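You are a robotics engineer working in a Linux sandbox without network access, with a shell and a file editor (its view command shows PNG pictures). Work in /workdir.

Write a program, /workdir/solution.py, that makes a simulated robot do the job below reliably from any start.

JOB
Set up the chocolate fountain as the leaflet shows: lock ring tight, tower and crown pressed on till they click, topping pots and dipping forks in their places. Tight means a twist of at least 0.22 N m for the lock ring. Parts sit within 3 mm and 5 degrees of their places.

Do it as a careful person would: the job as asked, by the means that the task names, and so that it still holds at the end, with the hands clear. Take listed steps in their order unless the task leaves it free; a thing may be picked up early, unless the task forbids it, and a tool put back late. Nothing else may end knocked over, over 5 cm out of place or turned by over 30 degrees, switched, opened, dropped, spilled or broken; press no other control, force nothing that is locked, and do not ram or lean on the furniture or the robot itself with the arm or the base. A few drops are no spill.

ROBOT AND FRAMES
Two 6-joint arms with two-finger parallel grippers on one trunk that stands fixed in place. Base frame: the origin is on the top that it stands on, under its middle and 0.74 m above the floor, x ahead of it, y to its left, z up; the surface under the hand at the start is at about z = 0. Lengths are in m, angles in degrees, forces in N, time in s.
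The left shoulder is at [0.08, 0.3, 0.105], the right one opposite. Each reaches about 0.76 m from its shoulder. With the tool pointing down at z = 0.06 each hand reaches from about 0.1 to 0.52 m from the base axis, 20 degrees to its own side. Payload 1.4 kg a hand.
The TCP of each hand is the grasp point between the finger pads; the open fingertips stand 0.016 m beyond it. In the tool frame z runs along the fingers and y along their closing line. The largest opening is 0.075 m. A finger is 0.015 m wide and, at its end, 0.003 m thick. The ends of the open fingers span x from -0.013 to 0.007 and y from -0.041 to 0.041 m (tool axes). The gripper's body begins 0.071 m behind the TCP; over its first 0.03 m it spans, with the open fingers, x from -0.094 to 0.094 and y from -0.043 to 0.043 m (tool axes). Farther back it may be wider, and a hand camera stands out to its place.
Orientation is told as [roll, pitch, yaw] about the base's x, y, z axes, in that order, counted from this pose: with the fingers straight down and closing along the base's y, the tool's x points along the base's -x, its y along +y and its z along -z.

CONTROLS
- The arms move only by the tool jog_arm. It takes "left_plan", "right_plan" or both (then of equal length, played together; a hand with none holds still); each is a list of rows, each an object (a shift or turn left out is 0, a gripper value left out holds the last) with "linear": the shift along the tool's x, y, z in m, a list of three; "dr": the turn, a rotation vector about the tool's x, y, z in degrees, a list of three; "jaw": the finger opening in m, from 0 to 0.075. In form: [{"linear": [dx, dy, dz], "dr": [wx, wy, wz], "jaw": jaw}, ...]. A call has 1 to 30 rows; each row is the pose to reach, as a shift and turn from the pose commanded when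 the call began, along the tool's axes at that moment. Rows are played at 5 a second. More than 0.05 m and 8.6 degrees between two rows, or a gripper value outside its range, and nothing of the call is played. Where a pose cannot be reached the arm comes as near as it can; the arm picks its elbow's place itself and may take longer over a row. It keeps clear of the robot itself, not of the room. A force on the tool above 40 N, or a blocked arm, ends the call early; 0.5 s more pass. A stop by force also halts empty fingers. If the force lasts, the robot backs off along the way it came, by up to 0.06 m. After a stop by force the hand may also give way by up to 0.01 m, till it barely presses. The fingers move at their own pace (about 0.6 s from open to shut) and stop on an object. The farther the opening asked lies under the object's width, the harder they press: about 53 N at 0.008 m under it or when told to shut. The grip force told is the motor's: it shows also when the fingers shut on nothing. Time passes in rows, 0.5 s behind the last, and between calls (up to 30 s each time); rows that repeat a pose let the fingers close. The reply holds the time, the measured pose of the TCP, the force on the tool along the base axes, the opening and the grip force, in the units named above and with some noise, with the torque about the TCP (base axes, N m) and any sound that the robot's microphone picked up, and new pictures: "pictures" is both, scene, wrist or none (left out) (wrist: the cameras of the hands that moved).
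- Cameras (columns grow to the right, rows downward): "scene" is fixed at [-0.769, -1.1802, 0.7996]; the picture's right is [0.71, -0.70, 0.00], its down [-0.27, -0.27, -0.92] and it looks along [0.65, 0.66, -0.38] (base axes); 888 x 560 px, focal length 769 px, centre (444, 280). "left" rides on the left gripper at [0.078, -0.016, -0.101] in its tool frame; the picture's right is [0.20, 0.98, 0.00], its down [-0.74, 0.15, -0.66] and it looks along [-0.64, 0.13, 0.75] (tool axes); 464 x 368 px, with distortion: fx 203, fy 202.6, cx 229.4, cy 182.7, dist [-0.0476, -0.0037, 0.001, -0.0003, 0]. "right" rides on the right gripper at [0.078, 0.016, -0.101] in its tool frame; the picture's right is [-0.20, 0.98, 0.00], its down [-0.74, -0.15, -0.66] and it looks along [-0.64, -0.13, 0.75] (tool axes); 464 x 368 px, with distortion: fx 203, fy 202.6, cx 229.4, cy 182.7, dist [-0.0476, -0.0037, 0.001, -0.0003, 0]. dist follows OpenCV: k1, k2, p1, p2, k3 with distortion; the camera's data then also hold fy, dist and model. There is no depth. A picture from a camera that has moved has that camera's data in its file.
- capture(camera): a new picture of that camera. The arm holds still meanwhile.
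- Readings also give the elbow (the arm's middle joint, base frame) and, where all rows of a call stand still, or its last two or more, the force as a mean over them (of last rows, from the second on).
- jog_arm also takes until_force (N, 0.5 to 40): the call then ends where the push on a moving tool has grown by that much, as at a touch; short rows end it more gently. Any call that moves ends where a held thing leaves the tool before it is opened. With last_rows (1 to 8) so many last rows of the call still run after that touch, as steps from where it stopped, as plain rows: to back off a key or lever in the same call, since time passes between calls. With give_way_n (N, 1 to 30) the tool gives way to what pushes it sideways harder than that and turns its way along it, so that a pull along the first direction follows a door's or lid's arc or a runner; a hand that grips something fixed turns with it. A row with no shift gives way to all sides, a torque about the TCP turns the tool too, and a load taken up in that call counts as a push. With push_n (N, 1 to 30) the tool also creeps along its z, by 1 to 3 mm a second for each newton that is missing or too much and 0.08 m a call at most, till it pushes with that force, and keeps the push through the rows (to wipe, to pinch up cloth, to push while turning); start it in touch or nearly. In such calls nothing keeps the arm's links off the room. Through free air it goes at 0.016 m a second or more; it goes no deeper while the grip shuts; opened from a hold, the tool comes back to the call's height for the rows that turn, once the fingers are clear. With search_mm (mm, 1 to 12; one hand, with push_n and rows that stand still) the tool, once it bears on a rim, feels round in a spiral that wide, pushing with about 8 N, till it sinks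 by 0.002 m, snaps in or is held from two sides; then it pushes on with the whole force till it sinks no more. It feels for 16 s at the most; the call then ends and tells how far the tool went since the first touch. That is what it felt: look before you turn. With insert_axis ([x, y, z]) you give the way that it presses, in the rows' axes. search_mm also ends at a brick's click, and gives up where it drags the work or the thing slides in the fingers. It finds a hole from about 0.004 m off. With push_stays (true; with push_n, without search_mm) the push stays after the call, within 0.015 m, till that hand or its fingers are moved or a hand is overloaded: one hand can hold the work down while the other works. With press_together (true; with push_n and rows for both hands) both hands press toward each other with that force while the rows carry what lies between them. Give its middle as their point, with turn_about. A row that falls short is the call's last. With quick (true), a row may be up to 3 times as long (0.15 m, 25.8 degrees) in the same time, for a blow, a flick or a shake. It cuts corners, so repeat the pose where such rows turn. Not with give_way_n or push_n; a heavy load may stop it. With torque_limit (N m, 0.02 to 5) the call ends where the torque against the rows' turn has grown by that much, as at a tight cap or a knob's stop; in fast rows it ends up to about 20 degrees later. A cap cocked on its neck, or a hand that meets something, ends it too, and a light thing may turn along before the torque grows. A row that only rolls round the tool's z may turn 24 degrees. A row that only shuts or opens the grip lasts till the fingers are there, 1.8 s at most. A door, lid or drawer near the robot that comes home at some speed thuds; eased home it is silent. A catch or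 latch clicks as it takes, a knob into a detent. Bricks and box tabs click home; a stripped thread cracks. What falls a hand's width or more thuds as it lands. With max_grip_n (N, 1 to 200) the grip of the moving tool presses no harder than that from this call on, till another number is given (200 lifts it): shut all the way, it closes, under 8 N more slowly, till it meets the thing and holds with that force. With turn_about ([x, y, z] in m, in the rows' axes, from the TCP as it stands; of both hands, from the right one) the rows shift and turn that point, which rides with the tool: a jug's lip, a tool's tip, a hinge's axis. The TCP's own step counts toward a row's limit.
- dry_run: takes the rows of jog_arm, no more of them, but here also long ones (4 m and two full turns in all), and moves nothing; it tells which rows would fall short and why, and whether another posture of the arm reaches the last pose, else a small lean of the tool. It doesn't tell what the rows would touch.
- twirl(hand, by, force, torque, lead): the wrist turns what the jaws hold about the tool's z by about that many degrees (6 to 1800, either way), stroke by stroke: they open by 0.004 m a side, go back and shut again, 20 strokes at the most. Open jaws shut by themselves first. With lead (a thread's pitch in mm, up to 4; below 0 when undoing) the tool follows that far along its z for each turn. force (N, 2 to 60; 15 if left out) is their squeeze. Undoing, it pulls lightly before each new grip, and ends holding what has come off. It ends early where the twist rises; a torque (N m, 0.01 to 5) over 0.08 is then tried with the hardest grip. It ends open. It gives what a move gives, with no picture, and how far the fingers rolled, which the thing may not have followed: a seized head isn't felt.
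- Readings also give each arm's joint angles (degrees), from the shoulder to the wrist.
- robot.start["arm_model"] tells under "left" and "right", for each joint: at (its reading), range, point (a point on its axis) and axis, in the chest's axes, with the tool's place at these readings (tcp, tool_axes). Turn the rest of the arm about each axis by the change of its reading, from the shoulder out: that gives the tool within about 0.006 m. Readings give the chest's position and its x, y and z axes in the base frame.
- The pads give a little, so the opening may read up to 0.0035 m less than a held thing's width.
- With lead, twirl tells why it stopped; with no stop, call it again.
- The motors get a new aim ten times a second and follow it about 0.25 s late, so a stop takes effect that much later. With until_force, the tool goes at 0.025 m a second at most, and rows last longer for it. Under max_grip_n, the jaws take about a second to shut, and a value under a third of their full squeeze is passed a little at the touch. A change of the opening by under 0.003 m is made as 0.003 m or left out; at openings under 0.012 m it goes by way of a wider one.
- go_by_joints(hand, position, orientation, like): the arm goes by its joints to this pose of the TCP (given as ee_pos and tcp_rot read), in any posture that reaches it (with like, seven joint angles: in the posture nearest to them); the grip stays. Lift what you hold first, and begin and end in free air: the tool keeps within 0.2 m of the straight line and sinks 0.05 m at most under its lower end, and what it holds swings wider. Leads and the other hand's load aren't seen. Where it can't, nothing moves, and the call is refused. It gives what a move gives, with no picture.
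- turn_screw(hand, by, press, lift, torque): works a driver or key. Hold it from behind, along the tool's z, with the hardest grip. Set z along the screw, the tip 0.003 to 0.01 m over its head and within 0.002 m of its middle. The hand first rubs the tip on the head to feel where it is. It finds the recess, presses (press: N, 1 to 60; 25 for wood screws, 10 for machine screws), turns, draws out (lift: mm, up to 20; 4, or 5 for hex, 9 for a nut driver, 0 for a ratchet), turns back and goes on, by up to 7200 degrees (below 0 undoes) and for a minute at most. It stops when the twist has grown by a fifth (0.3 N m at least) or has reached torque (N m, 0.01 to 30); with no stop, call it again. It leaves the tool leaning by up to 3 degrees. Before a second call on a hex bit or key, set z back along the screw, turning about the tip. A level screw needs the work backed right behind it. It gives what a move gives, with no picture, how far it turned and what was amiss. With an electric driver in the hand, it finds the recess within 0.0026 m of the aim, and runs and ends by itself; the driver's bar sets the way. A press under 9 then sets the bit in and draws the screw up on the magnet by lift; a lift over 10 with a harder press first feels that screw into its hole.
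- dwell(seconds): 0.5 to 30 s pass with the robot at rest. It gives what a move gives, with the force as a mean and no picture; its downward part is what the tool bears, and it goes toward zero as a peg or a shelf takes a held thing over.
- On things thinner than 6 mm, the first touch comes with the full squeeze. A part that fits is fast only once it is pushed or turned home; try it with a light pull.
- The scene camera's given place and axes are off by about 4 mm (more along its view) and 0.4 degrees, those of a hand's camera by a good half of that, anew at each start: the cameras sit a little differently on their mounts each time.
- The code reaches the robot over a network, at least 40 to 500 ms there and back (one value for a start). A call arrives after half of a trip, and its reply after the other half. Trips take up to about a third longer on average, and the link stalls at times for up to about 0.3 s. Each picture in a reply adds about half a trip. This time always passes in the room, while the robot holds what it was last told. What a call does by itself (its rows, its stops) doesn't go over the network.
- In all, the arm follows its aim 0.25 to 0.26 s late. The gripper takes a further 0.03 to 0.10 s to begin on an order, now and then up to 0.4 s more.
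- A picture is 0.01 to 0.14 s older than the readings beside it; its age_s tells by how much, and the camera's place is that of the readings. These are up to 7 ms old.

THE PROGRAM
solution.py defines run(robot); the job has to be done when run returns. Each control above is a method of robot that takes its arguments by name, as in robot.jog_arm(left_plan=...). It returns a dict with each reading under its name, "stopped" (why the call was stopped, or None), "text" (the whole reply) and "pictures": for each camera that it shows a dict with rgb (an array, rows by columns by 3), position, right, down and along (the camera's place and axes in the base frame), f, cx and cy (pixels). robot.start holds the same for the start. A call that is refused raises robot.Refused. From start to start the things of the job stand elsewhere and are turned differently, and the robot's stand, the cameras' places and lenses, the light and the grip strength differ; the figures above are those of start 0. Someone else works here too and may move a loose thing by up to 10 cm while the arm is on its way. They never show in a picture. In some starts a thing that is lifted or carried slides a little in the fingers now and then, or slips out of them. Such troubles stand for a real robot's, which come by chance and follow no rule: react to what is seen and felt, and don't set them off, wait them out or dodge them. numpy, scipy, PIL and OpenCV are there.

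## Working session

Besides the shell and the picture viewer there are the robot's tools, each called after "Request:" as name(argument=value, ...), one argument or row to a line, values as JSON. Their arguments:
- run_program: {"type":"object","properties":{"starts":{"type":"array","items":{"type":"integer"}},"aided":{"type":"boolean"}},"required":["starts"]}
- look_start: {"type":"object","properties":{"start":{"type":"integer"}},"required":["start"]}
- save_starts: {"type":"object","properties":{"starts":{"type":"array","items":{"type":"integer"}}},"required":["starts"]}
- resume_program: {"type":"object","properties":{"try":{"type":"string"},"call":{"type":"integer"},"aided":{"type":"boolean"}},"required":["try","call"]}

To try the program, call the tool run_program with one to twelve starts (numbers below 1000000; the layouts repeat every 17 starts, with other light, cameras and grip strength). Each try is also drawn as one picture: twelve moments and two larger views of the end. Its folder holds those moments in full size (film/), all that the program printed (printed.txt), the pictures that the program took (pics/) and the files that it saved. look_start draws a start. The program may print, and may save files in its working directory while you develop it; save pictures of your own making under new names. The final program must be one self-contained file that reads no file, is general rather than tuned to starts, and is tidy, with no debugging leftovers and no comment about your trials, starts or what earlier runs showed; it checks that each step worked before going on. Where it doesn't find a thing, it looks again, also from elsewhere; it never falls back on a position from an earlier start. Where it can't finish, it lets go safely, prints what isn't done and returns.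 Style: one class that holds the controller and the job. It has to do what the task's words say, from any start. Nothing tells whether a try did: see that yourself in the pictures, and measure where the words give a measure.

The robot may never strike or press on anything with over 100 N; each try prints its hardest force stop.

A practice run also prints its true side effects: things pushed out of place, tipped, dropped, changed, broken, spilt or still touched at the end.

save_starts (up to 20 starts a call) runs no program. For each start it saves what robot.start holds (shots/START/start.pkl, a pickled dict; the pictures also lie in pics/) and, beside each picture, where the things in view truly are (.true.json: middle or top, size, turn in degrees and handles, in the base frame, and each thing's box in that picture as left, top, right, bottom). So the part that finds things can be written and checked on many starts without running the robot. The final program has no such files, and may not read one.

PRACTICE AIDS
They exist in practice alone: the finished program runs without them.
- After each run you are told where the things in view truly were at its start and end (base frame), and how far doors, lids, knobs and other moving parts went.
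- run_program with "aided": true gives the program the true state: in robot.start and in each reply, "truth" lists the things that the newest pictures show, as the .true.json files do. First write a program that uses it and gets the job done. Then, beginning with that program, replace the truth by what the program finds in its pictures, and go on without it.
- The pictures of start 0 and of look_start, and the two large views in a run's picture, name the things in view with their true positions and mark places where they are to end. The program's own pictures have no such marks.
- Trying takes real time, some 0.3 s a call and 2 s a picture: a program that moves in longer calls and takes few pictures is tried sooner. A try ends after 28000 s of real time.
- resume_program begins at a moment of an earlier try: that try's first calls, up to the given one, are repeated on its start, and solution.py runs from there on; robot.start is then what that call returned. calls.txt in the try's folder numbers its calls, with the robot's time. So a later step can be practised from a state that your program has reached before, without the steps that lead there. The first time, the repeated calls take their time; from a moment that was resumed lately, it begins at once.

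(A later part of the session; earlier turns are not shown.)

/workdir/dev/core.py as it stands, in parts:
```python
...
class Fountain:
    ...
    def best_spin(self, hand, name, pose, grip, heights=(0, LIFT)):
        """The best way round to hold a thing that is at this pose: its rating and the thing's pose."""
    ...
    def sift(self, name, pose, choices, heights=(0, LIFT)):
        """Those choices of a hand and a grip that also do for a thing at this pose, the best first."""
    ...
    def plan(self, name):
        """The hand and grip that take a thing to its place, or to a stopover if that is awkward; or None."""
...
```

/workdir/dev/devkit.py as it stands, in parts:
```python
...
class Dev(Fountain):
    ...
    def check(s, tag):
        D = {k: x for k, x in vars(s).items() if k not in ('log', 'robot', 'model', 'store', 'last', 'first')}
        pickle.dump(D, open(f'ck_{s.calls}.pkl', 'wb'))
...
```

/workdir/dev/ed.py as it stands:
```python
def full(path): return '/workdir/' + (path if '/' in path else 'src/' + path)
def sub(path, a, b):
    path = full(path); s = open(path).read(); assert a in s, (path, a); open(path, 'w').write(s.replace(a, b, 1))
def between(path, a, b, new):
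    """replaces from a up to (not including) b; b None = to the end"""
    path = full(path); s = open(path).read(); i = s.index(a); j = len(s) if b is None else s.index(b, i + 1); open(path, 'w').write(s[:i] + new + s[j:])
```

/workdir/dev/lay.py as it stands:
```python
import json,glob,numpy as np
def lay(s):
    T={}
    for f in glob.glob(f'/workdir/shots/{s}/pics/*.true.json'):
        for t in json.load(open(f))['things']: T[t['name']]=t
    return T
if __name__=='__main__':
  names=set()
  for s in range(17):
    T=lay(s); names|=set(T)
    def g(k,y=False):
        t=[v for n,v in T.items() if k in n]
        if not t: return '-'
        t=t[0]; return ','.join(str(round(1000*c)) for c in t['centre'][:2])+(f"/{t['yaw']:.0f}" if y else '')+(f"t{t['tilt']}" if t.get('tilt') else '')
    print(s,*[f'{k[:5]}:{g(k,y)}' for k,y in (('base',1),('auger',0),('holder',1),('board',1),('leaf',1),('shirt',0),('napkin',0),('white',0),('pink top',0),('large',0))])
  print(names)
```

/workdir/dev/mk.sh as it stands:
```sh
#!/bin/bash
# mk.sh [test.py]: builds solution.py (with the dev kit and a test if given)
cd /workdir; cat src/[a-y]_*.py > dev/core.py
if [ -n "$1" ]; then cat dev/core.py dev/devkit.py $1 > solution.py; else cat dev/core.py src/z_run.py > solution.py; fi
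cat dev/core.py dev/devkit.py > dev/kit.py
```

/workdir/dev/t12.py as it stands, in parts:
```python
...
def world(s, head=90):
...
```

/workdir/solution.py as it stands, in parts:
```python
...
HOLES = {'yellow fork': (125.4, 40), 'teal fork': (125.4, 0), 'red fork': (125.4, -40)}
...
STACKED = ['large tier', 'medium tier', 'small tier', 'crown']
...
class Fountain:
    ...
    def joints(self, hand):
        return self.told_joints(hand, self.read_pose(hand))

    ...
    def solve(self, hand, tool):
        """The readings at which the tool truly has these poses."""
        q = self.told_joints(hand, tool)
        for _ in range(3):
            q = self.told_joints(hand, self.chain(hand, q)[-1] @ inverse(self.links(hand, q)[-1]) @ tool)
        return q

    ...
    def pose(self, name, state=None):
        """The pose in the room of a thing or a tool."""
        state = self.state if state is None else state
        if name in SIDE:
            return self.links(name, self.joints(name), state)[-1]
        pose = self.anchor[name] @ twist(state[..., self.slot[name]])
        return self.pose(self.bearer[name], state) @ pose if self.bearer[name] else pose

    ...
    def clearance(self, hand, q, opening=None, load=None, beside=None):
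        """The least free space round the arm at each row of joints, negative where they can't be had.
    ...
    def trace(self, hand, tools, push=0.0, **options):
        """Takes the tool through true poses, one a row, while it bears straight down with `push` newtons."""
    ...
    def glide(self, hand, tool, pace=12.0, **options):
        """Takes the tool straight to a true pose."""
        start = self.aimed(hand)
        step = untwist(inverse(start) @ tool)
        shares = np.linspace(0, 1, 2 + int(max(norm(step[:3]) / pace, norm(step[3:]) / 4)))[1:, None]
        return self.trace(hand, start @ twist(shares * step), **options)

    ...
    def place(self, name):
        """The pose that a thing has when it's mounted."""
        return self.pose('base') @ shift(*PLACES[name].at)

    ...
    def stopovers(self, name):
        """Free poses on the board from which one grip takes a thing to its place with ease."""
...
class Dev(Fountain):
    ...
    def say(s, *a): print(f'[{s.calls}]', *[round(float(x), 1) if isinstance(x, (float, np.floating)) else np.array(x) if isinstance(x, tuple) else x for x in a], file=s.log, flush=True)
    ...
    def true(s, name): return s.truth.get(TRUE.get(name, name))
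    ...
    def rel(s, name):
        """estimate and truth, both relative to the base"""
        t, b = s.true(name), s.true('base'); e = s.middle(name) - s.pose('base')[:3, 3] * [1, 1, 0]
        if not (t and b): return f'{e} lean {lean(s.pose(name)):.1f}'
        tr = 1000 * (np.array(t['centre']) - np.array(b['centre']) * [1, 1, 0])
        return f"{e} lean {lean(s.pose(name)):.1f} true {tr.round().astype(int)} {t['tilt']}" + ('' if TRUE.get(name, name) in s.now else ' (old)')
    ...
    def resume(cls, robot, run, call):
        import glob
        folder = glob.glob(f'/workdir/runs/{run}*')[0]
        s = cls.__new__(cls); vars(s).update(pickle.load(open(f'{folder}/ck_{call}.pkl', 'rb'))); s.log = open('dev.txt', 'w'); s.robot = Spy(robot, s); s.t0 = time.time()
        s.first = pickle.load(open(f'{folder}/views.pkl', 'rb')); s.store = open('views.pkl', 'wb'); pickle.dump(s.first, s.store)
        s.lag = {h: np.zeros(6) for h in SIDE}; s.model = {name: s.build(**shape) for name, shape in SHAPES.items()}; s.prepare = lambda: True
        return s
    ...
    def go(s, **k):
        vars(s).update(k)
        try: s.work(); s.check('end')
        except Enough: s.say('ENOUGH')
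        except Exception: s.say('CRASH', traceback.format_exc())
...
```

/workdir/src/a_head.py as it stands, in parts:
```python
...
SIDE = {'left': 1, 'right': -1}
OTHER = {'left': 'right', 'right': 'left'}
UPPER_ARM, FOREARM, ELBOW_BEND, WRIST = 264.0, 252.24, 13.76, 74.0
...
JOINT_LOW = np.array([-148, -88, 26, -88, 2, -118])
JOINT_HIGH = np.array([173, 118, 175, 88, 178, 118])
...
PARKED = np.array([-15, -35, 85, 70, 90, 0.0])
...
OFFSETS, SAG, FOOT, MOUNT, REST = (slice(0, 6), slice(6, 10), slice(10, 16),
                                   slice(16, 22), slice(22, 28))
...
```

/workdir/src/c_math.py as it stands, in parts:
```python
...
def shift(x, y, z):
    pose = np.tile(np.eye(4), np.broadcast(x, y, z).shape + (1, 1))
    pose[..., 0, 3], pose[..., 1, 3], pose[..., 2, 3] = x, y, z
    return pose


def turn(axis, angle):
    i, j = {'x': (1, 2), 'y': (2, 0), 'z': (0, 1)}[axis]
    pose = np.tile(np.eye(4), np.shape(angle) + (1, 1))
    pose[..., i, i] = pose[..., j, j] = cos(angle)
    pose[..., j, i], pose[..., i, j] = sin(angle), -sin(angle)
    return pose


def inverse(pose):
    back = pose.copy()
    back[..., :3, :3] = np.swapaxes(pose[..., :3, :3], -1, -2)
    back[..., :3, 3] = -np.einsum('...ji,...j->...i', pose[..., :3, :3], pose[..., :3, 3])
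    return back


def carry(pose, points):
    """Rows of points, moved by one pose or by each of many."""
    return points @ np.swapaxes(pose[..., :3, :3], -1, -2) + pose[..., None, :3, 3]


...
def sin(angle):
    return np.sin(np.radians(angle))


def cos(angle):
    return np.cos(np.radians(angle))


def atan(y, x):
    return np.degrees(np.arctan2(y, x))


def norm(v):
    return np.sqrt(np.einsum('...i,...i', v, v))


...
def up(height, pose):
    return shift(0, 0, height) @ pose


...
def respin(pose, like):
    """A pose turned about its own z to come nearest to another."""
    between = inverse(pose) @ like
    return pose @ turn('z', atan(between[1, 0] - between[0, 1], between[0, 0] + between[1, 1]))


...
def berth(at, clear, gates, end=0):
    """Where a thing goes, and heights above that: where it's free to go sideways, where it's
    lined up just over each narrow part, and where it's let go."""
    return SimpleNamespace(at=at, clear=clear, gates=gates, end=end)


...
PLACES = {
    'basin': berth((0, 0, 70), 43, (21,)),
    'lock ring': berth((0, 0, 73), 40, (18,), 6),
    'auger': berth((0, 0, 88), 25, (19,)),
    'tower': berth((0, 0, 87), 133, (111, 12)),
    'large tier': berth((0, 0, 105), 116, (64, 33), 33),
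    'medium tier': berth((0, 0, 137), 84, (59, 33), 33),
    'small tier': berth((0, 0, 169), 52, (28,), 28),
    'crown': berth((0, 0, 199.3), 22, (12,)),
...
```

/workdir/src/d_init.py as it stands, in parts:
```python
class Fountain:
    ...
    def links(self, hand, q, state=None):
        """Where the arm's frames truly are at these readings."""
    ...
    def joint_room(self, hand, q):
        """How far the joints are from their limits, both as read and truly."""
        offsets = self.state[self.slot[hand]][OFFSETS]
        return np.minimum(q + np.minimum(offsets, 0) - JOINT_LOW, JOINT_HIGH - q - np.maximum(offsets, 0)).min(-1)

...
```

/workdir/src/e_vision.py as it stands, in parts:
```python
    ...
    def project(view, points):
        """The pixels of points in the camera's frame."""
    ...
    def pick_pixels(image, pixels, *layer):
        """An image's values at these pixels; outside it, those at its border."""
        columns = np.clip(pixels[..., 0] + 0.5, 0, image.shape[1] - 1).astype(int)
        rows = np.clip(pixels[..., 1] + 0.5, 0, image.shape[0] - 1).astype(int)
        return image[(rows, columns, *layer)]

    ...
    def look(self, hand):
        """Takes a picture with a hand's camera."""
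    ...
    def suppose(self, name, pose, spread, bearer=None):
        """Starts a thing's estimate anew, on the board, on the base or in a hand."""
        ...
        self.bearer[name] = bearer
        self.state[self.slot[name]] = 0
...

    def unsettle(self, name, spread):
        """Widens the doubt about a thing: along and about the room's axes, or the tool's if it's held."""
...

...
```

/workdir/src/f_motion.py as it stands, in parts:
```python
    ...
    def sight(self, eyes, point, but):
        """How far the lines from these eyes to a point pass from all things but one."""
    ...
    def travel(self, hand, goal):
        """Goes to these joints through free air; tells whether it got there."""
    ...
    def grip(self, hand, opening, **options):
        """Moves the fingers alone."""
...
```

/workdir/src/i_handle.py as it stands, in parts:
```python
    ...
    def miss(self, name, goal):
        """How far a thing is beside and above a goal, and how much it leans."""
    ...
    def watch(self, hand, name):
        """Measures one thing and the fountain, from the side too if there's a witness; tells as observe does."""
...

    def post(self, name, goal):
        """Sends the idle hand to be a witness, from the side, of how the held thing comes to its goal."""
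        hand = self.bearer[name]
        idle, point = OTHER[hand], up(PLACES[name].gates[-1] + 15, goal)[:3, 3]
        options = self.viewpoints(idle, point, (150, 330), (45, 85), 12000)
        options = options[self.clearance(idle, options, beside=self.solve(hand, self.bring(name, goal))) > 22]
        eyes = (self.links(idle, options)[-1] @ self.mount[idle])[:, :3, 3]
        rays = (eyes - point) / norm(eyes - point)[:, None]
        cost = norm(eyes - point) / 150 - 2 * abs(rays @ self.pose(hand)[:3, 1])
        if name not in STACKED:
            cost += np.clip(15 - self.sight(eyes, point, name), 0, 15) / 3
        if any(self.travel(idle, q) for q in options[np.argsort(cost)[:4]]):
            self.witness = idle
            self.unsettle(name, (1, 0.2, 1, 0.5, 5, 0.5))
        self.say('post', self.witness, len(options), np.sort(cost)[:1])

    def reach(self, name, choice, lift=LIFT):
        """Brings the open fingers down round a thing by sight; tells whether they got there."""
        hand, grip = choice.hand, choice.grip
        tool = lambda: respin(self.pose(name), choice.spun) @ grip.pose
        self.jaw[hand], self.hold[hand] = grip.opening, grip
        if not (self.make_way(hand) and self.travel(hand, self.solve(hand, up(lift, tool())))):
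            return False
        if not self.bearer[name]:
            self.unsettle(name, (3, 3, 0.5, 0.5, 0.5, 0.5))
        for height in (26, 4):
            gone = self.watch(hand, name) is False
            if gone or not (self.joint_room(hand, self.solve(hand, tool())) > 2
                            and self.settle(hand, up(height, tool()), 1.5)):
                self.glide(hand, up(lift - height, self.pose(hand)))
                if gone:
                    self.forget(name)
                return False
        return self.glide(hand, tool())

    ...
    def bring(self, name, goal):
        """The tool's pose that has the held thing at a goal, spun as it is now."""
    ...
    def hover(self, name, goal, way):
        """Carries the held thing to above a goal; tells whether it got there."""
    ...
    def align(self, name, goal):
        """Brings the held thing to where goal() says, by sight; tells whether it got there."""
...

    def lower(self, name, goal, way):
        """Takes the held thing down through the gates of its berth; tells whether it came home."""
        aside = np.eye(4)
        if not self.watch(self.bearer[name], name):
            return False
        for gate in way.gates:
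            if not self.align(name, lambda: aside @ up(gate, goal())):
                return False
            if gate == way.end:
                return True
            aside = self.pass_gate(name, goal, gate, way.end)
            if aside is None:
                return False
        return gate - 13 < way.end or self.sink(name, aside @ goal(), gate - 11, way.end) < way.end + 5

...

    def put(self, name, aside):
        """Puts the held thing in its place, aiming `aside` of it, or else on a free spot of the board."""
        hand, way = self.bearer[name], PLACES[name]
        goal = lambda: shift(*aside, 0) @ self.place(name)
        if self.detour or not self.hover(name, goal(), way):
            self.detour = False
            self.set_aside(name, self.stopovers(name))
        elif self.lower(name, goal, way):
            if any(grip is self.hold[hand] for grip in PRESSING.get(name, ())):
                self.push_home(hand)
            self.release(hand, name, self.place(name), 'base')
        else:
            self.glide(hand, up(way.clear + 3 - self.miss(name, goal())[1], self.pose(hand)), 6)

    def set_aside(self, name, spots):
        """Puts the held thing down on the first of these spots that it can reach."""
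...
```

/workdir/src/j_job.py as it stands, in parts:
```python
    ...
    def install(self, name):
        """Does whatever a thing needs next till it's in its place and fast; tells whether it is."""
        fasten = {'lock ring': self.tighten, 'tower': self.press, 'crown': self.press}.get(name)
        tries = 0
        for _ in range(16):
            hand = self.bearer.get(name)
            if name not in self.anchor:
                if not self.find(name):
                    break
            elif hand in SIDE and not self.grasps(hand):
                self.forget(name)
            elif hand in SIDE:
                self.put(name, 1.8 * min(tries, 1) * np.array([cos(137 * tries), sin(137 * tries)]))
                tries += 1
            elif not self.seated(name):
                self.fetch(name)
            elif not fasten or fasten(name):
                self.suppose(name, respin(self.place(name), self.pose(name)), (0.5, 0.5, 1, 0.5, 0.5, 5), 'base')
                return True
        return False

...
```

```bash
cd /workdir; cat > /tmp/e1.py <<'EOF'
import sys; sys.path.insert(0, '/workdir/dev')
from ed import *
sub('c_math.py', "atan(between[1, 0] - between[0, 1], between[0, 0] + between[1, 1])", "atan(between[..., 1, 0] - between[..., 0, 1], between[..., 0, 0] + between[..., 1, 1])")
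sub('c_math.py', "berth((0, 0, 169), 52, (28,), 28)", "berth((0, 0, 169), 52, (31,), 20)")
sub('i_handle.py', "    def lower(self, name, goal, way):", '''    def hook(self, name, goal, gate):
        """Works a tight bore over the tower's top: tilted, it's drawn against the tower, then levelled."""
        hand = self.bearer[name]
        aside, height, tilt, push = (np.interp(np.arange(22), (0, 1, 4, 10, 18, 21), row) for row in HOOKING)
        mouths = shift(aside, 0, gate + MOUTH + height) @ turn('y', tilt) @ shift(0, 0, -MOUTH)
        sides = turn('z', np.arange(0, 360, 30))
        q = self.solve(hand, self.bring(name, goal() @ sides @ mouths[0]))
        ease = np.minimum(self.clearance(hand, q, self.hold[hand].opening), 20) - norm(q - self.joints(hand)) / 5
        for side in sides[np.argsort(-ease)[:3]]:
            if not self.align(name, lambda: goal() @ side @ mouths[0]):
                break
            self.trace(hand, self.bring(name, goal() @ side @ mouths), push)
            self.watch(hand, name)
            self.say('hook', self.miss(name, goal()), self.reading[hand + '_force'], self.rel(name))
            if self.miss(name, goal())[1] < gate - 10:
                return True
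            self.glide(hand, up(8, self.pose(hand)))
        return False

    def lower(self, name, goal, way):''')
sub('i_handle.py', """        for gate in way.gates:
            if not self.align""", """        if name == 'small tier':
            return self.hook(name, goal, *way.gates)
        for gate in way.gates:
            if not self.align""")
between('i_handle.py', "    def put(self, name, aside):", "            if any(grip is self.hold", '''    def put(self, name, again):
        """Puts the held thing in its place, or else on a free spot of the board."""
        hand, way = self.bearer[name], PLACES[name]
        goal = lambda: self.place(name)
        if self.detour or not self.hover(name, goal(), way):
            self.detour = False
            self.set_aside(name, self.stopovers(name))
            return
        if (again or name in STACKED or name in HOLES) and not self.witness:
            self.post(name, goal())
        if self.lower(name, goal, way):
''')
sub('j_job.py', "self.put(name, 1.8 * min(tries, 1) * np.array([cos(137 * tries), sin(137 * tries)]))", "self.put(name, tries > 0)")
open('/workdir/src/c_math.py', 'a').write('''# The small tier's way onto the tower: how far aside, how high and how tilted the mouth of its bore is, and the push.
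HOOKING = ((2.5, 2.5, 2.5, -1.5, 0, 0), (0, 0, -6, -8, -12, -12), (14, 14, 14, 14, 0, 0), (0, 0, 2, 2.5, 2.5, 2.5))
MOUTH = 13.0


''')
EOF
python3 /tmp/e1.py; tail -12 src/c_math.py
cat > dev/x8.py <<'EOF'
class X(Dev):
    def hook(s, name, goal, gate):
        hand = s.bearer[name]
        aside, height, tilt, push = (np.interp(np.arange(22), (0, 1, 4, 10, 18, 21), row) for row in HOOKING)
        mouths = shift(aside, 0, gate + MOUTH + height) @ turn('y', tilt) @ shift(0, 0, -MOUTH)
        sides = turn('z', np.arange(0, 360, 30))
        q = s.solve(hand, s.bring(name, goal() @ sides @ mouths[0]))
        ease = np.minimum(s.clearance(hand, q, s.hold[hand].opening), 20) - norm(q - s.joints(hand)) / 5
        s.say('ease', ease)
        side = sides[ease.argmax()]
        for ex, ey in ((0, 0), (2, 0), (-2, 0), (0, 2), (0, -2), (0, 3.5), (3.5, 0)):
            g = lambda: goal() @ side @ shift(ex, ey, 0)
            if not s.align(name, lambda: g() @ mouths[0]): s.say('no align'); break
            s.trace(hand, s.bring(name, g() @ mouths), push)
            s.watch(hand, name)
            s.say('HOOK', ex, ey, s.miss(name, goal()), s.reading[hand + '_force'], s.rel(name), s.true('base')['centre'], s.true('tower')['centre'])
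            s.glide(hand, up(gate + 3 - s.miss(name, goal())[1], s.pose(hand)), 4)
        return super().hook(name, goal, gate)
def run(robot):
    X.resume(robot, '031_start35', 339).go(limit=900)
EOF
dev/mk.sh dev/x8.py; python3 -c "import ast;ast.parse(open('solution.py').read())"; cat dev/off.py; cat dev/t27.py
```

```text
    'crown': berth((0, 0, 199.3), 22, (12,)),
    **{name: berth((*at, 10), 20, (11,)) for name, at in SEATS.items()},
    **{name: berth((*at, 12.4), 46, (37,)) for name, at in HOLES.items()},
}
# Where to try a narrow part: how far aside, and at what angle to the camera's line of sight.
TRIALS = [(0, 0), (1.6, 0), (1.6, 180), (1.6, 90), (1.6, 270), (3.2, 0), (3.2, 180),
          (2.8, 55), (2.8, 235), (2.8, 125), (2.8, 305)]
# The small tier's way onto the tower: how far aside, how high and how tilted the mouth of its bore is, and the push.
HOOKING = ((2.5, 2.5, 2.5, -1.5, 0, 0), (0, 0, -6, -8, -12, -12), (14, 14, 14, 14, 0, 0), (0, 0, 2, 2.5, 2.5, 2.5))
MOUTH = 13.0


from kit import *
import os
os.chdir('/workdir/v')
class Fake:
    """kinematic stand-in: follows the rows exactly"""
    def __init__(s, start): s.start = start; s.f = None; s.calls = 0
    def jog_arm(s, **k):
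        s.calls += 1; out = {'stopped': None, 'text': ''}
        for h in SIDE:
            if h+'_plan' in k:
                r = k[h+'_plan'][-1]; T = s.f.aim[h] @ twist(np.r_[np.array(r['linear'])*1000, r['dr']])
                out[h+'_ee_pos'] = T[:3, 3]/1000; out[h+'_tcp_rot'] = Rotation.from_matrix((T @ turn('y', 180))[:3, :3]).as_euler('xyz', degrees=True); out[h+'_finger_gap'] = r['jaw']
        return out
    def capture(s, camera):
        s.calls += 1; C = s.f.read_pose(camera) @ s.f.mount[camera]
        return {'pictures': {camera: dict(s.start['pictures'][camera], position=C[:3, 3] / 1000, right=C[:3, 0], down=C[:3, 1], along=C[:3, 2])}}
def fresh(start, cls=Dev):
    if isinstance(start, int): start = pickle.load(open(f'/workdir/shots/{start}/start.pkl', 'rb'))
    r = Fake(start); d = cls(r); r.f = d; return d
def put(d, h, q):
    T = d.chain(h, q)[-1]; d.aim[h] = T
    d.reading[h+'_ee_pos'] = T[:3, 3]/1000; d.reading[h+'_tcp_rot'] = Rotation.from_matrix((T @ turn('y', 180))[:3, :3]).as_euler('xyz', degrees=True)
def load(run):
    """an old-style dump, or a run's stored pictures"""
    import glob
    folder = glob.glob(f'/workdir/runs/{run}*')[0]
    if os.path.exists(folder + '/dump.pkl'):
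        D = pickle.load(open(folder + '/dump.pkl', 'rb')); d = fresh(D['start']); d.truth = D['truth']; d.raw = D['views']
        n = len(D['state']); d.state[:n] = D['state']; d.spread[:n, :n] = D['spread']; d.anchor = D['anchor']; d.bearer = D.get('bearer', dict.fromkeys(d.anchor))
    else:
        f = open(folder + '/views.pkl', 'rb'); d = fresh(pickle.load(f)); d.raw = []
        try:
            while 1: d.raw.append(pickle.load(f))
        except EOFError: pass
    d.say = print; d.folder = folder
    return d
def restore(d, call):
    D = pickle.load(open(f'{d.folder}/ck_{call}.pkl', 'rb')); vars(d).update(D)
def at(d, n):
    """the program's memory just before it used picture n"""
    for v in d.raw:
        if v['n'] <= n: d.truth.update(v['truth'])
    v = d.fat(next(v for v in d.raw if v['n'] == n)); m = v.before
    d.state, d.spread, d.anchor, d.bearer = m['state'].copy(), np.float64(m['spread']), dict(m['anchor']), dict(m['bearer']); d.reading.update(m['reading']); d.now = v.truth
    d.board, d.board_doubt, d.floor = m['board'], m['board_doubt'], m['floor']
    return v
def after(d, n):
    """picture n, with the memory after it was used"""
    v = at(d, n); q = d.quiet; d.quiet = True
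    for name in sorted(d.anchor, key=lambda k: d.bearer[k] not in SIDE): d.observe(v, name)
    d.quiet = q; return v
def draw(d, v, names=None, k=2, seen=None, crop=None):
    im = cv2.resize(v.lens['rgb'], None, fx=k, fy=k, interpolation=cv2.INTER_CUBIC); cam = d.camera(v); U = []
    for n in (names if names is not None else d.anchor):
        Z = inverse(cam) @ d.pose(n) if seen is None else seen
        u = d.project(v, carry(Z, d.edges(n, Z, cam if seen is None else None)[0])); u = u[d.pick_pixels(v.free, u)]; U.append(u)
        for x, y in (u+.5)*k-.5: cv2.circle(im, (int(x*16), int(y*16)), 12, (0, 255, 0), -1, cv2.LINE_AA, 4)
    if crop:
        u = np.vstack(U + [np.zeros((0, 2))]); c = (u.max(0)+u.min(0))/2*k if len(u) else np.array([232, 184])*k; im = cv2.getRectSubPix(im, (crop, crop), tuple(map(float, c)))
    cv2.putText(im, f'{v.n}{v.hand[0]}', (3, 14), 0, .5, (0, 255, 255), 1)
    return im
def save(ims, cols=3, out='/workdir/v/a.png'):
    h = max(i.shape[0] for i in ims); w = max(i.shape[1] for i in ims)
    W = np.zeros((h*((len(ims)+cols-1)//cols), w*cols, 3), np.uint8)
    for k, i in enumerate(ims): W[k//cols*h:k//cols*h+i.shape[0], k%cols*w:k%cols*w+i.shape[1]] = i
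    cv2.imwrite(out, W[..., ::-1])
from t12 import *
for s in map(int,sys.argv[1:]):
    d=world(s)
    for n in PLACES:
        if n in HOLES:
            c=d.plan(n); det=d.detour
            if det:
                spot=next(p for p in d.stopovers(n) if d.sift(n,p,[c])); d.suppose(n,spot,np.zeros(6)); c=d.plan(n)
            w=PLACES[n]; h=c.hand; r,sp=d.best_spin(h,n,d.place(n),c.grip,(w.end,w.clear)); q=d.solve(h,up(w.clear+3,sp@c.grip.pose)); put(d,h,q); d.reading[h+'_finger_gap']=.011
            print(s,n,det,tag(c),q,d.clearance(OTHER[h],PARKED[None]),d.clearance(h,q[None]),d.pose(h)[:3,1],d.place(n)[:3,3])
            d.suppose(n,up(w.clear+3,sp),np.zeros(6),h); d.witness=None; d.say=print; d.post(n,d.place(n))
            for h in SIDE: put(d,h,PARKED)
        d.suppose(n,d.place(n),np.zeros(6),'base')
```

Request:
resume_program(
  try="031_start35",
  call=339,
  aided=true,
)

```text
start 35: the program ran to its end; ended at 834 s after 125 calls; force stops 0; side effects: none; picture: runs/032_start35/film.png
truly, at the start (base frame, m): fountain base middle [0.242, 0.106, 0.06], turned -13.0 degrees; fountain basin middle [0.217, 0.398, 0.023], turned 95.0 degrees; auger middle [0.41, -0.055, 0.07], turned -90.0 degrees; large tier middle [0.295, -0.175, 0.023], turned -90.0 degrees; medium tier middle [0.34, -0.296, 0.022], turned -90.0 degrees; small tier middle [0.405, -0.217, 0.021], turned -90.0 degrees; pink topping pot middle [0.483, 0.379, 0.024], turned -136.0 degrees; white topping pot middle [0.4, 0.439, 0.024], turned 75.0 degrees; red dipping fork middle [0.482, -0.322, 0.066], turned -90.0 degrees; teal dipping fork middle [0.482, -0.238, 0.066], turned -90.0 degrees; yellow dipping fork middle [0.482, -0.28, 0.066], turned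 -90.0 degrees; lock ring middle [0.483, 0.111, 0.019], turned 10.0 degrees; fountain tower middle [0.487, -0.018, 0.029], turned -81.0 degrees; fountain crown middle [0.414, 0.271, 0.019], turned 150.0 degrees; fork holder middle [0.482, -0.28, 0.023], turned 0.0 degrees; pink t-shirt middle [0.316, -0.479, 0.032], its own corners (two of the hem, then the upper outer ends) [[0.32, -0.558, 0.001], [0.312, -0.486, 0.001], [0.414, -0.43, 0.001], [0.239, -0.534, 0.001]], the middle of its top edge [0.338, -0.395, 0.005], 20% lying open
truly, at the end (base frame, m): fountain base middle [0.242, 0.107, 0.06], turned -13.0 degrees; fountain basin middle [0.241, 0.106, 0.093], turned -7.0 degrees; auger middle [0.242, 0.107, 0.158], turned -87.0 degrees; large tier middle [0.241, 0.107, 0.128], turned -98.0 degrees; medium tier middle [0.242, 0.107, 0.159], turned 63.0 degrees; small tier middle [0.241, 0.107, 0.19], turned -40.0 degrees; pink topping pot middle [0.483, 0.379, 0.024], turned -136.0 degrees; white topping pot middle [0.4, 0.439, 0.024], turned 74.0 degrees; red dipping fork middle [0.482, -0.322, 0.066], turned -90.0 degrees; teal dipping fork middle [0.482, -0.238, 0.066], turned -90.0 degrees; yellow dipping fork middle [0.482, -0.28, 0.066], turned -90.0 degrees; lock ring middle [0.242, 0.107, 0.092], turned 159.0 degrees; fountain tower middle [0.242, 0.107, 0.155], turned 33.0 degrees; fountain crown middle [0.414, 0.271, 0.019], turned 149.0 degrees; fountain board middle [0.345, 0.08, 0.012], turned -90.0 degrees; leaflet middle [0.631, 0.096, 0.133], turned -91.0 degrees
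```

```bash
cd /workdir; W=230 dev/log
```

```text
/workdir/runs/032_start35
[339] fetch small tier False ('right', 23, 40, 37.4)
[349] gap 36.4 37.4 [-2.2 -0.6 0.3 -0.3 -0.4 0.3]
[353] post left 21 [-0.3]
[355] ease [6.4 -21.7 -158.4 -158.4 -140.7 -159.4 -154. -125.6 -78.2 -33.9 -2.9 10.9]
[360] align 1.2 -1.0 0.4 [1.1 -0.4 219.8] lean 14.1 true [0 0 220] 14
[365] align 1.3 2.0 0.1 [0.9 -1.4 222.8] lean 13.9 true [0 -1 223] 14
[370] align 1.9 -0.3 0.3 [3.3 -2.3 219.8] lean 13.8 true [3 -2 220] 14
[373] HOOK 0 0 [1. 8.6 1.3] [0.4, -1.2, -0.8] [-0.1 -0.7 198.1] lean 1.3 true [-1 -1 198] 2 [0.242, 0.107, 0.06] [0.242, 0.107, 0.155]
[379] align 0.4 -1.2 0.5 [2.7 -2.7 219.5] lean 14.2 true [1 -3 220] 14
[382] HOOK 2 0 [0.8 13.7 1.3] [-0.8, 0.5, -0.9] [0.2 -0.8 203.2] lean 1.3 true [0 -1 204] 1 [0.242, 0.107, 0.06] [0.242, 0.106, 0.155]
[387] align 0.3 -0.8 0.2 [0.1 0.1 219.8] lean 14.2 true [-1 0 220] 14
[390] HOOK -2 0 [0.9 12.1 0.8] [0.1, -1.3, -1.6] [-0.2 -0.7 201.6] lean 0.8 true [-1 -1 202] 1 [0.242, 0.107, 0.06] [0.241, 0.106, 0.155]
[396] align 0.4 -0.0 0.2 [2.7 0.2 220.6] lean 14.0 true [2 0 221] 14
[399] HOOK 0 2 [0.7 10.3 1.1] [-0.6, -0.7, -1.7] [0.5 -0.4 199.8] lean 1.1 true [0 -1 200] 1 [0.242, 0.107, 0.06] [0.242, 0.107, 0.155]
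[403] align 1.3 -0.4 0.3 [-0.9 -2.9 220.3] lean 13.9 true [-2 -3 221] 14
[408] align 0.8 2.3 0.4 [1.2 -2.7 222.8] lean 14.3 true [0 -3 223] 14
[412] align 1.2 0.0 0.2 [1.6 -3.1 220.3] lean 14.1 true [1 -4 221] 14
[415] HOOK 0 -2 [0.9 13.3 0.4] [-0.7, -0.1, -0.7] [-0.2 -0.8 202.8] lean 0.4 true [-1 -1 203] 0 [0.242, 0.107, 0.06] [0.242, 0.106, 0.155]
[421] align 1.8 0.7 0.2 [2.5 1.2 221.6] lean 13.8 true [1 1 222] 14
[426] align 1.2 -0.8 0.2 [5.1 1.1 219.6] lean 14.0 true [4 1 220] 14
[431] align 0.5 0.3 0.0 [4.5 1.2 220.8] lean 14.0 true [4 1 221] 14
[434] HOOK 0 3.5 [1.1 9.3 2.4] [-0.2, -1.4, -1.0] [-0.3 -0.5 198.8] lean 2.4 true [-1 -1 199] 3 [0.242, 0.107, 0.06] [0.242, 0.107, 0.155]
[440] align 2.1 -0.4 0.2 [3.6 -1.9 220.6] lean 14.1 true [2 -2 221] 14
[444] align 0.4 0.6 0.3 [4.3 -4.3 221.1] lean 14.3 true [3 -5 222] 14
[447] HOOK 3.5 0 [4.9 24.9 1. ] [-1.5, -1.2, 0.4] [4.3 -2.6 214.4] lean 1.0 true [3 -3 215] 2 [0.242, 0.107, 0.06] [0.242, 0.107, 0.155]
[452] align 1.6 -0.1 0.4 [0.2 -1.5 220.7] lean 14.1 true [-1 -2 221] 14
[457] align 0.9 0.7 0.4 [2.3 -1. 221.3] lean 14.3 true [1 -1 222] 14
[460] hook [0.8 8.1 0.9] [-0.8, -0.4, -0.9] [-0.2 -0.6 197.6] lean 0.9 true [-1 -1 198] 1
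[464] released [0.79, 0.78]
[464] INSTALL small tier True [-0. 0. 189.5] lean 0.0 true [-1 0 190] 0
[464] CRASH Traceback (most recent call last):
 File "solution.py", line 1728, in go
 try: s.work(); s.check('end')
 ~~~~~~^^
 File "solution.py", line 1629, in work
 while undone and self.install(undone[0]):
 ~~~~~~~~~~~~^^^^^^^^^^^
 File "solution.py", line 1724, in install
 s.check(n); return ok
 ~~~~~~~^^^
 File "solution.py", line 1686, in check
 pickle.dump(D, open(f'ck_{s.calls}.pkl', 'wb'))
 ~~~~~~~~~~~^^^^^^^^^^^^^^^^^^^^^^^^^^^^^^^^^^^^
AttributeError: Can't get local object 'Dev.resume.<locals>.<lambda>'
```

```bash
cd /workdir; python3 - <<'EOF'
import sys; sys.path.insert(0, '/workdir/dev')
from ed import *
sub('dev/devkit.py', "if k not in ('log', 'robot', 'model', 'store', 'last', 'first')", "if k not in ('log', 'robot', 'model', 'store', 'last', 'first', 'prepare')")
sub('c_math.py', "(2.5, 2.5, 2.5, -1.5, 0, 0)", "(2.5, 2.5, 2.5, -2.5, 0, 0)")
EOF
grep -n -i -B3 -A8 "left the tool" runs/031_*/dev.txt | sed 's/  */ /g' | cut -c1-260; grep -n "FORGET" runs/031_*/dev.txt; cat dev/t12.py; grep -h CK runs/031_start19/dev.txt
```

```text
runs/031_start43/dev.txt-102-[460] CK tower t=835 wall 1832 cpu 171 rss 333
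runs/031_start43/dev.txt-103-[460] fetch large tier False ('left', 18, 50, 47.2)
runs/031_start43/dev.txt-104-[471] gap 46.5 47.2 [-1.5 -1.2 -0.3 0.3 -0.2 -0. ]
runs/031_start43/dev.txt:105:[472] !! jog_arm stopped in row 6 (left hand): the held thing left the tool; the commanded pose is now the measured one {'stopped in row 6 (left hand)': 'the held thing left the tool; the commanded pose is now the measured one'}
runs/031_start43/dev.txt-106-[472] FORGET large tier
runs/031_start43/dev.txt-107-[487] SEARCH large tier 50/29 3s 
runs/031_start43/dev.txt-108-[487] fetch large tier False ('right', 19, 30, 47.2)
runs/031_start43/dev.txt-109-[495] gap 45.6 47.2 [-1. 0.7 0.3 0.1 -0.2 0.1]
runs/031_start43/dev.txt-110-[503] align 0.6 -0.9 0.2 [ -0.4 0.3 190.6] lean 0.2 true [ 1 3 190] 0
runs/031_start43/dev.txt-111-[505] sink 53 [ 2. 51.3 0.8] [0.3, 0.3, -0.3] [ -0.5 -1.7 178.8] lean 0.8 true [ 1 0 178] 1
runs/031_start43/dev.txt-112-[508] align 0.4 0.0 0.1 [ 0.2 0.3 160.5] lean 0.1 true [ 1 2 160] 0
runs/031_start43/dev.txt-113-[512] released [0.67, 0.35]
runs/031_start19/dev.txt:176:[643] FORGET teal fork
runs/031_start19/dev.txt:181:[662] FORGET teal fork
runs/031_start19/dev.txt:184:[676] FORGET teal fork
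runs/031_start19/dev.txt:187:[689] FORGET teal fork
runs/031_start19/dev.txt:190:[702] FORGET teal fork
runs/031_start21/dev.txt:28:[113] FORGET lock ring
runs/031_start21/dev.txt:33:[128] FORGET lock ring
runs/031_start21/dev.txt:38:[142] FORGET lock ring
runs/031_start21/dev.txt:43:[157] FORGET lock ring
runs/031_start21/dev.txt:48:[174] FORGET lock ring
runs/031_start21/dev.txt:53:[189] FORGET lock ring
runs/031_start21/dev.txt:58:[205] FORGET lock ring
runs/031_start21/dev.txt:63:[220] FORGET lock ring
runs/031_start35/dev.txt:53:[218] FORGET tower
runs/031_start35/dev.txt:94:[365] FORGET small tier
runs/031_start35/dev.txt:99:[382] FORGET small tier
runs/031_start35/dev.txt:104:[396] FORGET small tier
runs/031_start35/dev.txt:109:[412] FORGET small tier
runs/031_start35/dev.txt:114:[429] FORGET small tier
runs/031_start35/dev.txt:119:[445] FORGET small tier
runs/031_start35/dev.txt:124:[462] FORGET small tier
runs/031_start43/dev.txt:18:[91] FORGET basin
runs/031_start43/dev.txt:106:[472] FORGET large tier
runs/031_start43/dev.txt:129:[560] FORGET small tier
runs/031_start43/dev.txt:134:[577] FORGET small tier
runs/031_start43/dev.txt:139:[595] FORGET small tier
runs/031_start43/dev.txt:144:[612] FORGET small tier
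runs/031_start43/dev.txt:149:[628] FORGET small tier
runs/031_start43/dev.txt:154:[644] FORGET small tier
runs/031_start43/dev.txt:159:[660] FORGET small tier
runs/031_start43/dev.txt:164:[676] FORGET small tier
from off import *
from lay import lay
import sys
def world(s, head=90):
    d=fresh(s); T=lay(s); d.floor=48; d.board_doubt=4
    for h in SIDE: put(d,h,np.array([-15, -35, 85, 70, 90, 0.0]))
    a=np.array(T['auger']['centre'])*1000; d.board=a*[1,1,0]+[-65,135,0]
    for n in SHAPES:
        t=T.get(TRUE.get(n,n))
        if t is None:
            k={'red fork':-42,'yellow fork':0,'teal fork':42}[n]; t=dict(centre=(d.board+[137,-360+k,66])/1000,yaw=0,tilt=0)
        c=np.array(t['centre'])*1000
        if n=='base': P=shift(c[0],c[1],8)@turn('z',t['yaw'])
        elif n=='tower' and t['tilt']: P=shift(*c)@turn('z',t['yaw']+head)@turn('y',94.8)@shift(0,0,-60)
        else: P=shift(*c)@turn('y',t['tilt'])@shift(*-d.model[n].middle)
        d.suppose(n,P,np.zeros(6))
    return d
tag=lambda c: f"{c.hand[0]}{c.merit:.0f}@{atan(c.grip.pose[0,2],-c.grip.pose[2,2]):.0f}"+(f"w{c.grip.width}" if c.grip.width in (31,36,41,46) else '') if c else 'NONE'
if __name__=='__main__':
  for s in map(int,sys.argv[1:]):
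    d=world(s); out=[]; t0=time.time()
    for n in PLACES:
        c=d.plan(n); t=tag(c)
        if d.detour:
            spot=next(p for p in d.stopovers(n) if d.sift(n,p,[c])); d.suppose(n,spot,np.zeros(6)); t=f"[{t}>{tag(d.plan(n))}]"
        d.suppose(n,d.place(n),np.zeros(6),'base')
        if n in PRESSING: t+='+'+tag(d.choices(n,d.pose(n),PRESSING[n])[0])
        if n=='lock ring': t+='+'+'/'.join(str(len(d.swing(h))) for h in SIDE)
        out.append(f"{n[:2]}:"+t)
    print(s,*out,f'{time.time()-t0:.0f}s',flush=True)
[85] CK prepare True t=205 wall 497 cpu 98 rss 315
[116] CK basin t=280 wall 624 cpu 107 rss 315
[195] CK lock ring t=463 wall 1062 cpu 121 rss 315
[223] CK auger t=503 wall 1158 cpu 131 rss 315
[301] CK tower t=643 wall 1495 cpu 167 rss 315
[328] CK large tier t=685 wall 1579 cpu 175 rss 315
[389] CK medium tier t=800 wall 1841 cpu 210 rss 315
[410] CK small tier t=836 wall 1917 cpu 218 rss 315
[459] CK crown t=926 wall 2124 cpu 245 rss 315
[482] CK white pot t=966 wall 2202 cpu 251 rss 315
[506] CK pink pot t=1016 wall 2305 cpu 262 rss 315
[534] CK yellow fork t=1070 wall 2409 cpu 274 rss 315
[715] CK teal fork t=1470 wall 3155 cpu 387 rss 315
[716] CK end t=1477 wall 3161 cpu 387 rss 315
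```

```bash
cd /workdir; cat dev/t26.py; sed -i 's/options = self.viewpoints(idle, point, (150, 330), (45, 85), 12000)/options = self.viewpoints(idle, point, (150, 420), (35, 88), 30000)/' src/i_handle.py; dev/mk.sh; cd dev; time python3 t27.py 3 13 16 2>&1 | sed 's/  */ /g'
```

```text
from t12 import *
for s in map(int,sys.argv[1:]):
    d=world(s); out=[]; t0=time.time(); d.say=lambda *a:None
    for n in PLACES:
        d.suppose(n,d.place(n),np.zeros(6),'base')
        if n in STACKED or n in HOLES or n=='tower':
            w=PLACES[n]; cs=d.choices(n,d.place(n),heights=(w.end,w.clear)); 
            if n in HOLES or 'tier' in n: cs=[c for c in cs if c.hand=='right'] or cs
            c=cs[0]; h=c.hand; put(d,h,d.solve(h,up(w.clear+3,c.spun@c.grip.pose))); d.reading[h+'_finger_gap']=c.grip.width/1000
            d.suppose(n,up(w.clear+3,c.spun),np.zeros(6),h); d.witness=None; d.post(n,d.place(n))
            p=up(w.gates[-1]+15,d.place(n))[:3,3]; e=(d.pose(OTHER[h])@d.mount[OTHER[h]])[:3,3]-p
            out.append(f"{n[:2]}{h[0]}:"+(f"{norm(e):.0f}/{abs(e@d.pose(h)[:3,1])/norm(e):.1f}/{d.sight((e+p)[None],p,n)[0]:.0f}" if d.witness else 'NONE'))
            d.suppose(n,d.place(n),np.zeros(6),'base')
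            for h in SIDE: put(d,h,PARKED)
    print(s,*out,f'{time.time()-t0:.0f}s',flush=True)
3 yellow fork False r22@30 [74.3 39.1 44.1 65.5 90.7 1.1] [33.] [33.] [-1. 0.3 -0. ] [199.4 191.7 20.4]
post None 0 []
3 teal fork False r15@45 [ 78.6 42.2 42.6 67.8 128.4 51.5] [33.] [29.4] [-0.3 1. -0. ] [239.4 190.3 20.4]
post None 0 []
3 red fork False r16@60 [ 52.5 47.9 38.9 68.5 32.6 -62.6] [33.] [32.] [-0.8 -0.6 0. ] [279.4 188.9 20.4]
post left 52 [0.5]
13 yellow fork False r22@30 [71.5 31.7 56.3 60.8 92.8 4.8] [33.] [33.] [-0.9 0.4 -0. ] [219.5 162.4 20.4]
post None 0 []
13 teal fork False r18@30 [ 70.2 41.7 38.6 76. 110.6 40.1] [33.] [33.] [-0.4 0.9 -0. ] [258.3 152.7 20.4]
post left 3 [-0.2]
13 red fork False r18@30 [ 65.3 43.4 35.8 75.5 108.6 35.3] [33.] [33.] [-0.4 0.9 -0. ] [297.1 143. 20.4]
post left 68 [-0.4]
16 yellow fork False r22@30 [80.4 20.1 73.5 55.2 90.2 0.4] [33.] [33.] [-1. 0.2 -0. ] [134.5 140.2 20.4]
post None 0 []
16 teal fork False r21@30 [ 78.5 27.1 63.1 60.7 101.6 20.6] [33.] [33.] [-0.8 0.6 -0. ] [172.1 153.8 20.4]
post None 0 []
16 red fork False r21@30 [74.1 33.4 53.3 63.4 99.5 16.7] [33.] [33.] [-0.8 0.6 -0. ] [209.7 167.5 20.4]
post None 0 []
real	0m15.126s
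user	0m13.734s
sys	0m0.789s
```

```bash
cd /workdir/dev; cat > t28.py <<'EOF'
from t12 import *
for s in map(int,sys.argv[1:]):
    d=world(s)
    for n in PLACES:
        if n in HOLES:
            c=d.plan(n); det=d.detour
            if det:
                spot=next(p for p in d.stopovers(n) if d.sift(n,p,[c])); d.suppose(n,spot,np.zeros(6)); c=d.plan(n)
            w=PLACES[n]; h=c.hand; r,sp=d.best_spin(h,n,d.place(n),c.grip,(w.end,w.clear)); q=d.solve(h,up(w.clear+3,sp@c.grip.pose)); put(d,h,q); d.reading[h+'_finger_gap']=.011
            d.suppose(n,up(w.clear+3,sp),np.zeros(6),h); o=OTHER[h]; v=d.look(o)
            point=up(w.gates[-1]+15,d.place(n))[:3,3]
            Q=d.random.uniform(JOINT_LOW+8,JOINT_HIGH-8,(100000,6)); C=d.links(o,Q)[-1]@d.mount[o]; L=carry(inverse(C),point[None])[:,0]
            ok=(norm(L)<450)&(L[:,2]>80)&d.pick_pixels(v.free,d.project(v,L)); Q,C,L=Q[ok],C[ok],L[ok]
            cl=d.clearance(o,Q); ok=cl>22; n0=len(Q); Q,C,L=Q[ok],C[ok],L[ok]
            eyes=C[:,:3,3]; rays=(eyes-point)/norm(eyes-point)[:,None]; side=abs(rays@d.pose(h)[:3,1]); si=d.sight(eyes,point,n) if len(Q) else side
            cost=norm(eyes-point)/150-2*side+np.clip(15-si,0,15)/3
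            print(s,n,h,n0,len(Q),[(round(norm(L[i])),round(side[i],1),round(si[i]),Q[i].round(),d.project(v,L[i]).round()) for i in np.argsort(cost)[:2]])
            for h in SIDE: put(d,h,PARKED)
        d.suppose(n,d.place(n),np.zeros(6),'base')
EOF
time python3 t28.py 3 13 16 2 2>&1 | sed 's/  */ /g'
```

```text
3 yellow fork right 2106 83 [(222, 0.8, 40, array([111., -38., 124., 67., 113., 12.]), array([430., 11.])), (296, 0.9, 42, array([136., -41., 129., 73., 134., 79.]), array([399., 167.]))]
3 teal fork right 2406 70 [(252, 0.9, 32, array([-45., -17., 121., 67., 52., -42.]), array([49., 10.])), (169, 0.5, 16, array([-60., -44., 155., 53., 29., 30.]), array([328., 9.]))]
3 red fork right 2685 304 [(262, 0.7, 46, array([-18., 12., 105., 72., 49., 107.]), array([309., 185.])), (339, 0.9, 42, array([ -16., 27., 71., 78., 51., -104.]), array([ 37., 165.]))]
13 yellow fork right 2431 131 [(247, 0.9, 41, array([111., -38., 124., 67., 113., 12.]), array([414., 48.])), (277, 1.0, 36, array([139., -68., 149., 57., 151., 76.]), array([384., 201.]))]
13 teal fork right 2666 171 [(253, 1.0, 29, array([-36., -30., 137., 61., 29., -86.]), array([124., 104.])), (202, 0.7, 31, array([ -6., 11., 100., 64., 40., -57.]), array([75., 17.]))]
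13 red fork right 2868 279 [(237, 0.9, 23, array([-31., -6., 124., 63., 26., -35.]), array([204., 31.])), (263, 1.0, 28, array([ -2., -76., 157., 23., 77., -51.]), array([ 55., 150.]))]
16 yellow fork right 2104 90 [(230, 0.9, 29, array([161., -44., 140., 65., 160., 78.]), array([448., 114.])), (330, 1.0, 38, array([161., -25., 131., 52., 139., 79.]), array([455., 216.]))]
16 teal fork right 2129 97 [(279, 1.0, 27, array([153., -68., 150., 49., 136., 64.]), array([440., 252.])), (288, 0.9, 26, array([108., -52., 141., 53., 73., 41.]), array([449., 321.]))]
16 red fork right 2267 99 [(188, 0.5, 39, array([ 1., -7., 113., 76., 95., 108.]), array([433., 81.])), (308, 0.9, 20, array([125., -67., 147., 46., 116., 62.]), array([420., 273.]))]
2 yellow fork right 2787 453 [(265, 0.4, 16, array([31., 26., 66., 69., 70., -6.]), array([71., 15.])), (244, 0.3, 30, array([ 31., -2., 120., -3., 54., 88.]), array([417., 80.]))]
2 teal fork right 2844 428 [(331, 0.7, 15, array([ 89., -8., 82., 68., 126., 22.]), array([195., 6.])), (265, 0.4, 18, array([ 23., 6., 123., -3., 42., 99.]), array([425., 54.]))]
2 red fork right 2867 412 [(291, 1.0, 14, array([ 46., 57., 40., 52., 13., -108.]), array([ 30., 207.])), (356, 1.0, 41, array([128., 15., 107., -2., 161., 33.]), array([429., 97.]))]
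real	0m15.078s
user	0m16.090s
sys	0m0.997s
```

```bash
cd /workdir; python3 - <<'EOF'
import sys; sys.path.insert(0, '/workdir/dev')
from ed import *
between('i_handle.py', "    def post(self, name, goal):", "    def reach(self", '''    def post(self, name, goal):
        """Sends the idle hand to be a witness, from the side, of how the held thing comes to its goal."""
        hand = self.bearer[name]
        idle, point = OTHER[hand], up(PLACES[name].gates[-1] + 15, goal)[:3, 3]
        view, lowered = self.look(idle), self.solve(hand, self.bring(name, goal))
        options = self.random.uniform(JOINT_LOW, JOINT_HIGH, (200, 6))
        for scatter in (50, 25, 12, 6):
            options = np.repeat(options[:4 * scatter], 150, 0)
            options += scatter * self.random.normal(size=options.shape)
            options = options[self.joint_room(idle, options) > 5]
            cameras = self.links(idle, options)[-1] @ self.mount[idle]
            pixels = self.project(view, carry(inverse(cameras), point + np.outer((-35, 0, 35), (0, 0, 1))))
            away = cameras[:, :3, 3] - point
            cost = (abs(norm(away) - 170) / 150 - 2 * abs(away @ self.pose(hand)[:3, 1]) / norm(away)
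                    + (away[:, 2] / norm(away) - 0.4) ** 2 * 8 + norm(options - view.q) / 200
                    + norm(pixels[:, 1] - (view.lens['cx'], view.lens['cy'] / 2)) / 400
                    + 3 * (~self.pick_pixels(view.free, pixels)).sum(1))
            best = np.argsort(cost)[:1500]
            options, cost, eyes = options[best], cost[best], point + away[best]
            free = np.minimum(self.clearance(idle, options), self.clearance(idle, options, beside=lowered))
            cost += np.maximum(28 - free, 0) / 6
            if name not in STACKED:
                cost += np.clip(15 - self.sight(eyes, point, name), 0, 15) / 3
            options, cost = options[np.argsort(cost)], np.sort(cost)
        if any(self.travel(idle, q) for q in options[cost < 3][:40:10]):
            self.witness = idle
            self.unsettle(name, (1, 0.2, 1, 0.5, 5, 0.5))
        self.say('post', self.witness, cost[0], options[0])

''')
s=open('/workdir/dev/t26.py').read()
s=s.replace("if d.witness else 'NONE'))", "+f\"/c{d.clearance(OTHER[h],d.joints(OTHER[h])[None])[0]:.0f}/{C[-1]:.1f}\" if d.witness else 'NONE'))").replace("d.say=lambda *a:None","C=[]; d.say=lambda *a:C.append(a[2]) if a[0]=='post' else None")
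open('/workdir/dev/t26.py','w').write(s)
EOF
dev/mk.sh; cd dev; time python3 t26.py 3 13 16 2 1 9 2>&1 | sed 's/  */ /g'
```

```text
3 tor:198/0.9/16/c33/-1.0 lar:182/0.9/7/c28/-1.0 mer:178/0.9/10/c33/-1.1 smr:204/0.9/23/c33/-1.0 crr:186/0.9/31/c33/-1.1 yer:275/0.8/45/c-580/-0.2 ter:213/0.9/33/c33/-0.9 rer:216/0.6/37/c33/-0.1 15s
13 tol:188/0.9/15/c33/-0.8 lar:176/0.9/6/c18/-1.0 mer:188/0.9/10/c33/-1.0 smr:239/0.9/27/c29/-0.9 crl:182/0.9/30/c-2/-1.0 yer:259/0.9/41/c-585/-0.7 ter:245/0.9/28/c33/-0.7 rer:237/0.9/27/c33/-0.8 12s
16 tor:192/0.9/16/c33/-0.8 lar:171/0.9/6/c33/-1.0 mer:194/0.9/12/c33/-0.9 smr:200/0.9/22/c33/-0.9 crr:194/0.9/31/c33/-0.9 yer:NONE ter:224/0.7/34/c33/-0.3 rer:227/0.8/37/c30/-0.5 44s
2 tor:202/0.9/17/c33/-0.8 lar:172/0.8/6/c30/-0.8 mer:204/0.9/13/c33/-0.8 smr:209/0.9/23/c33/-0.8 crr:178/0.9/29/c33/-0.9 yer:251/0.5/17/c31/0.5 ter:335/0.8/16/c33/0.6 rer:298/0.7/27/c28/0.3 18s
1 tor:196/0.9/16/c33/-1.0 lar:176/0.9/7/c33/-1.0 mer:185/0.9/10/c33/-1.1 smr:174/0.9/18/c31/-1.1 crr:183/0.9/33/c33/-1.1 yer:254/0.9/23/c33/-0.8 ter:251/0.9/18/c33/-0.7 rer:273/0.7/16/c33/-0.0 14s
9 tor:242/0.9/22/c33/-0.7 lar:179/0.9/8/c33/-0.8 mer:242/0.9/18/c28/-0.8 smr:185/0.9/21/c33/-0.9 crr:176/0.9/29/c33/-0.9 yer:358/0.8/15/c29/0.6 ter:360/0.8/17/c33/0.7 rer:292/0.7/27/c33/0.2 16s
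real	2m0.733s
user	2m8.443s
sys	0m2.746s
```

```bash
cd /workdir; python3 - <<'EOF'
import sys; sys.path.insert(0, '/workdir/dev')
from ed import *
between('d_init.py', "    def joint_room(self", "    # ---- Shape", '''    def joint_room(self, hand, q):
        """How far the joints are from their limits, both as read and truly, and the wrist from above the foot."""
        offsets = self.state[self.slot[hand]][OFFSETS]
        room = np.minimum(q + np.minimum(offsets, 0) - JOINT_LOW, JOINT_HIGH - q - np.maximum(offsets, 0)).min(-1)
        out = sin(np.cumsum(q[..., 1:4], -1) - (0, ELBOW_BEND, 0)) @ (UPPER_ARM, FOREARM, WRIST)
        return np.minimum(room, out / 4)

''')
EOF
dev/mk.sh; cd dev; time python3 t26.py 3 13 16 2>&1 | sed 's/  */ /g'
```

```text
3 tor:187/0.9/15/c31/-0.9 lar:173/0.8/6/c33/-1.0 mer:193/0.9/11/c32/-1.1 smr:184/0.9/20/c33/-1.0 crr:188/0.9/33/c30/-1.1 yer:NONE ter:207/0.9/35/c33/-0.8 rer:216/0.8/36/c33/-0.3 64s
13 tol:198/0.9/16/c33/-0.8 lar:178/0.9/6/c26/-1.1 mer:178/0.9/10/c33/-1.0 smr:231/0.9/26/c33/-0.9 crl:168/0.9/30/c-6/-1.0 yer:212/0.6/35/c24/-0.4 ter:230/0.9/28/c33/-0.9 rer:229/0.9/24/c33/-0.9 22s
16 tor:198/0.9/16/c33/-0.8 lar:187/0.9/8/c33/-0.9 mer:203/0.9/13/c33/-0.9 smr:234/0.9/26/c33/-0.9 crr:183/0.9/31/c33/-0.9 yer:NONE ter:257/0.8/41/c28/-0.2 rer:237/0.8/37/c33/-0.5 52s
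real	2m19.207s
user	2m21.261s
sys	0m1.584s
```

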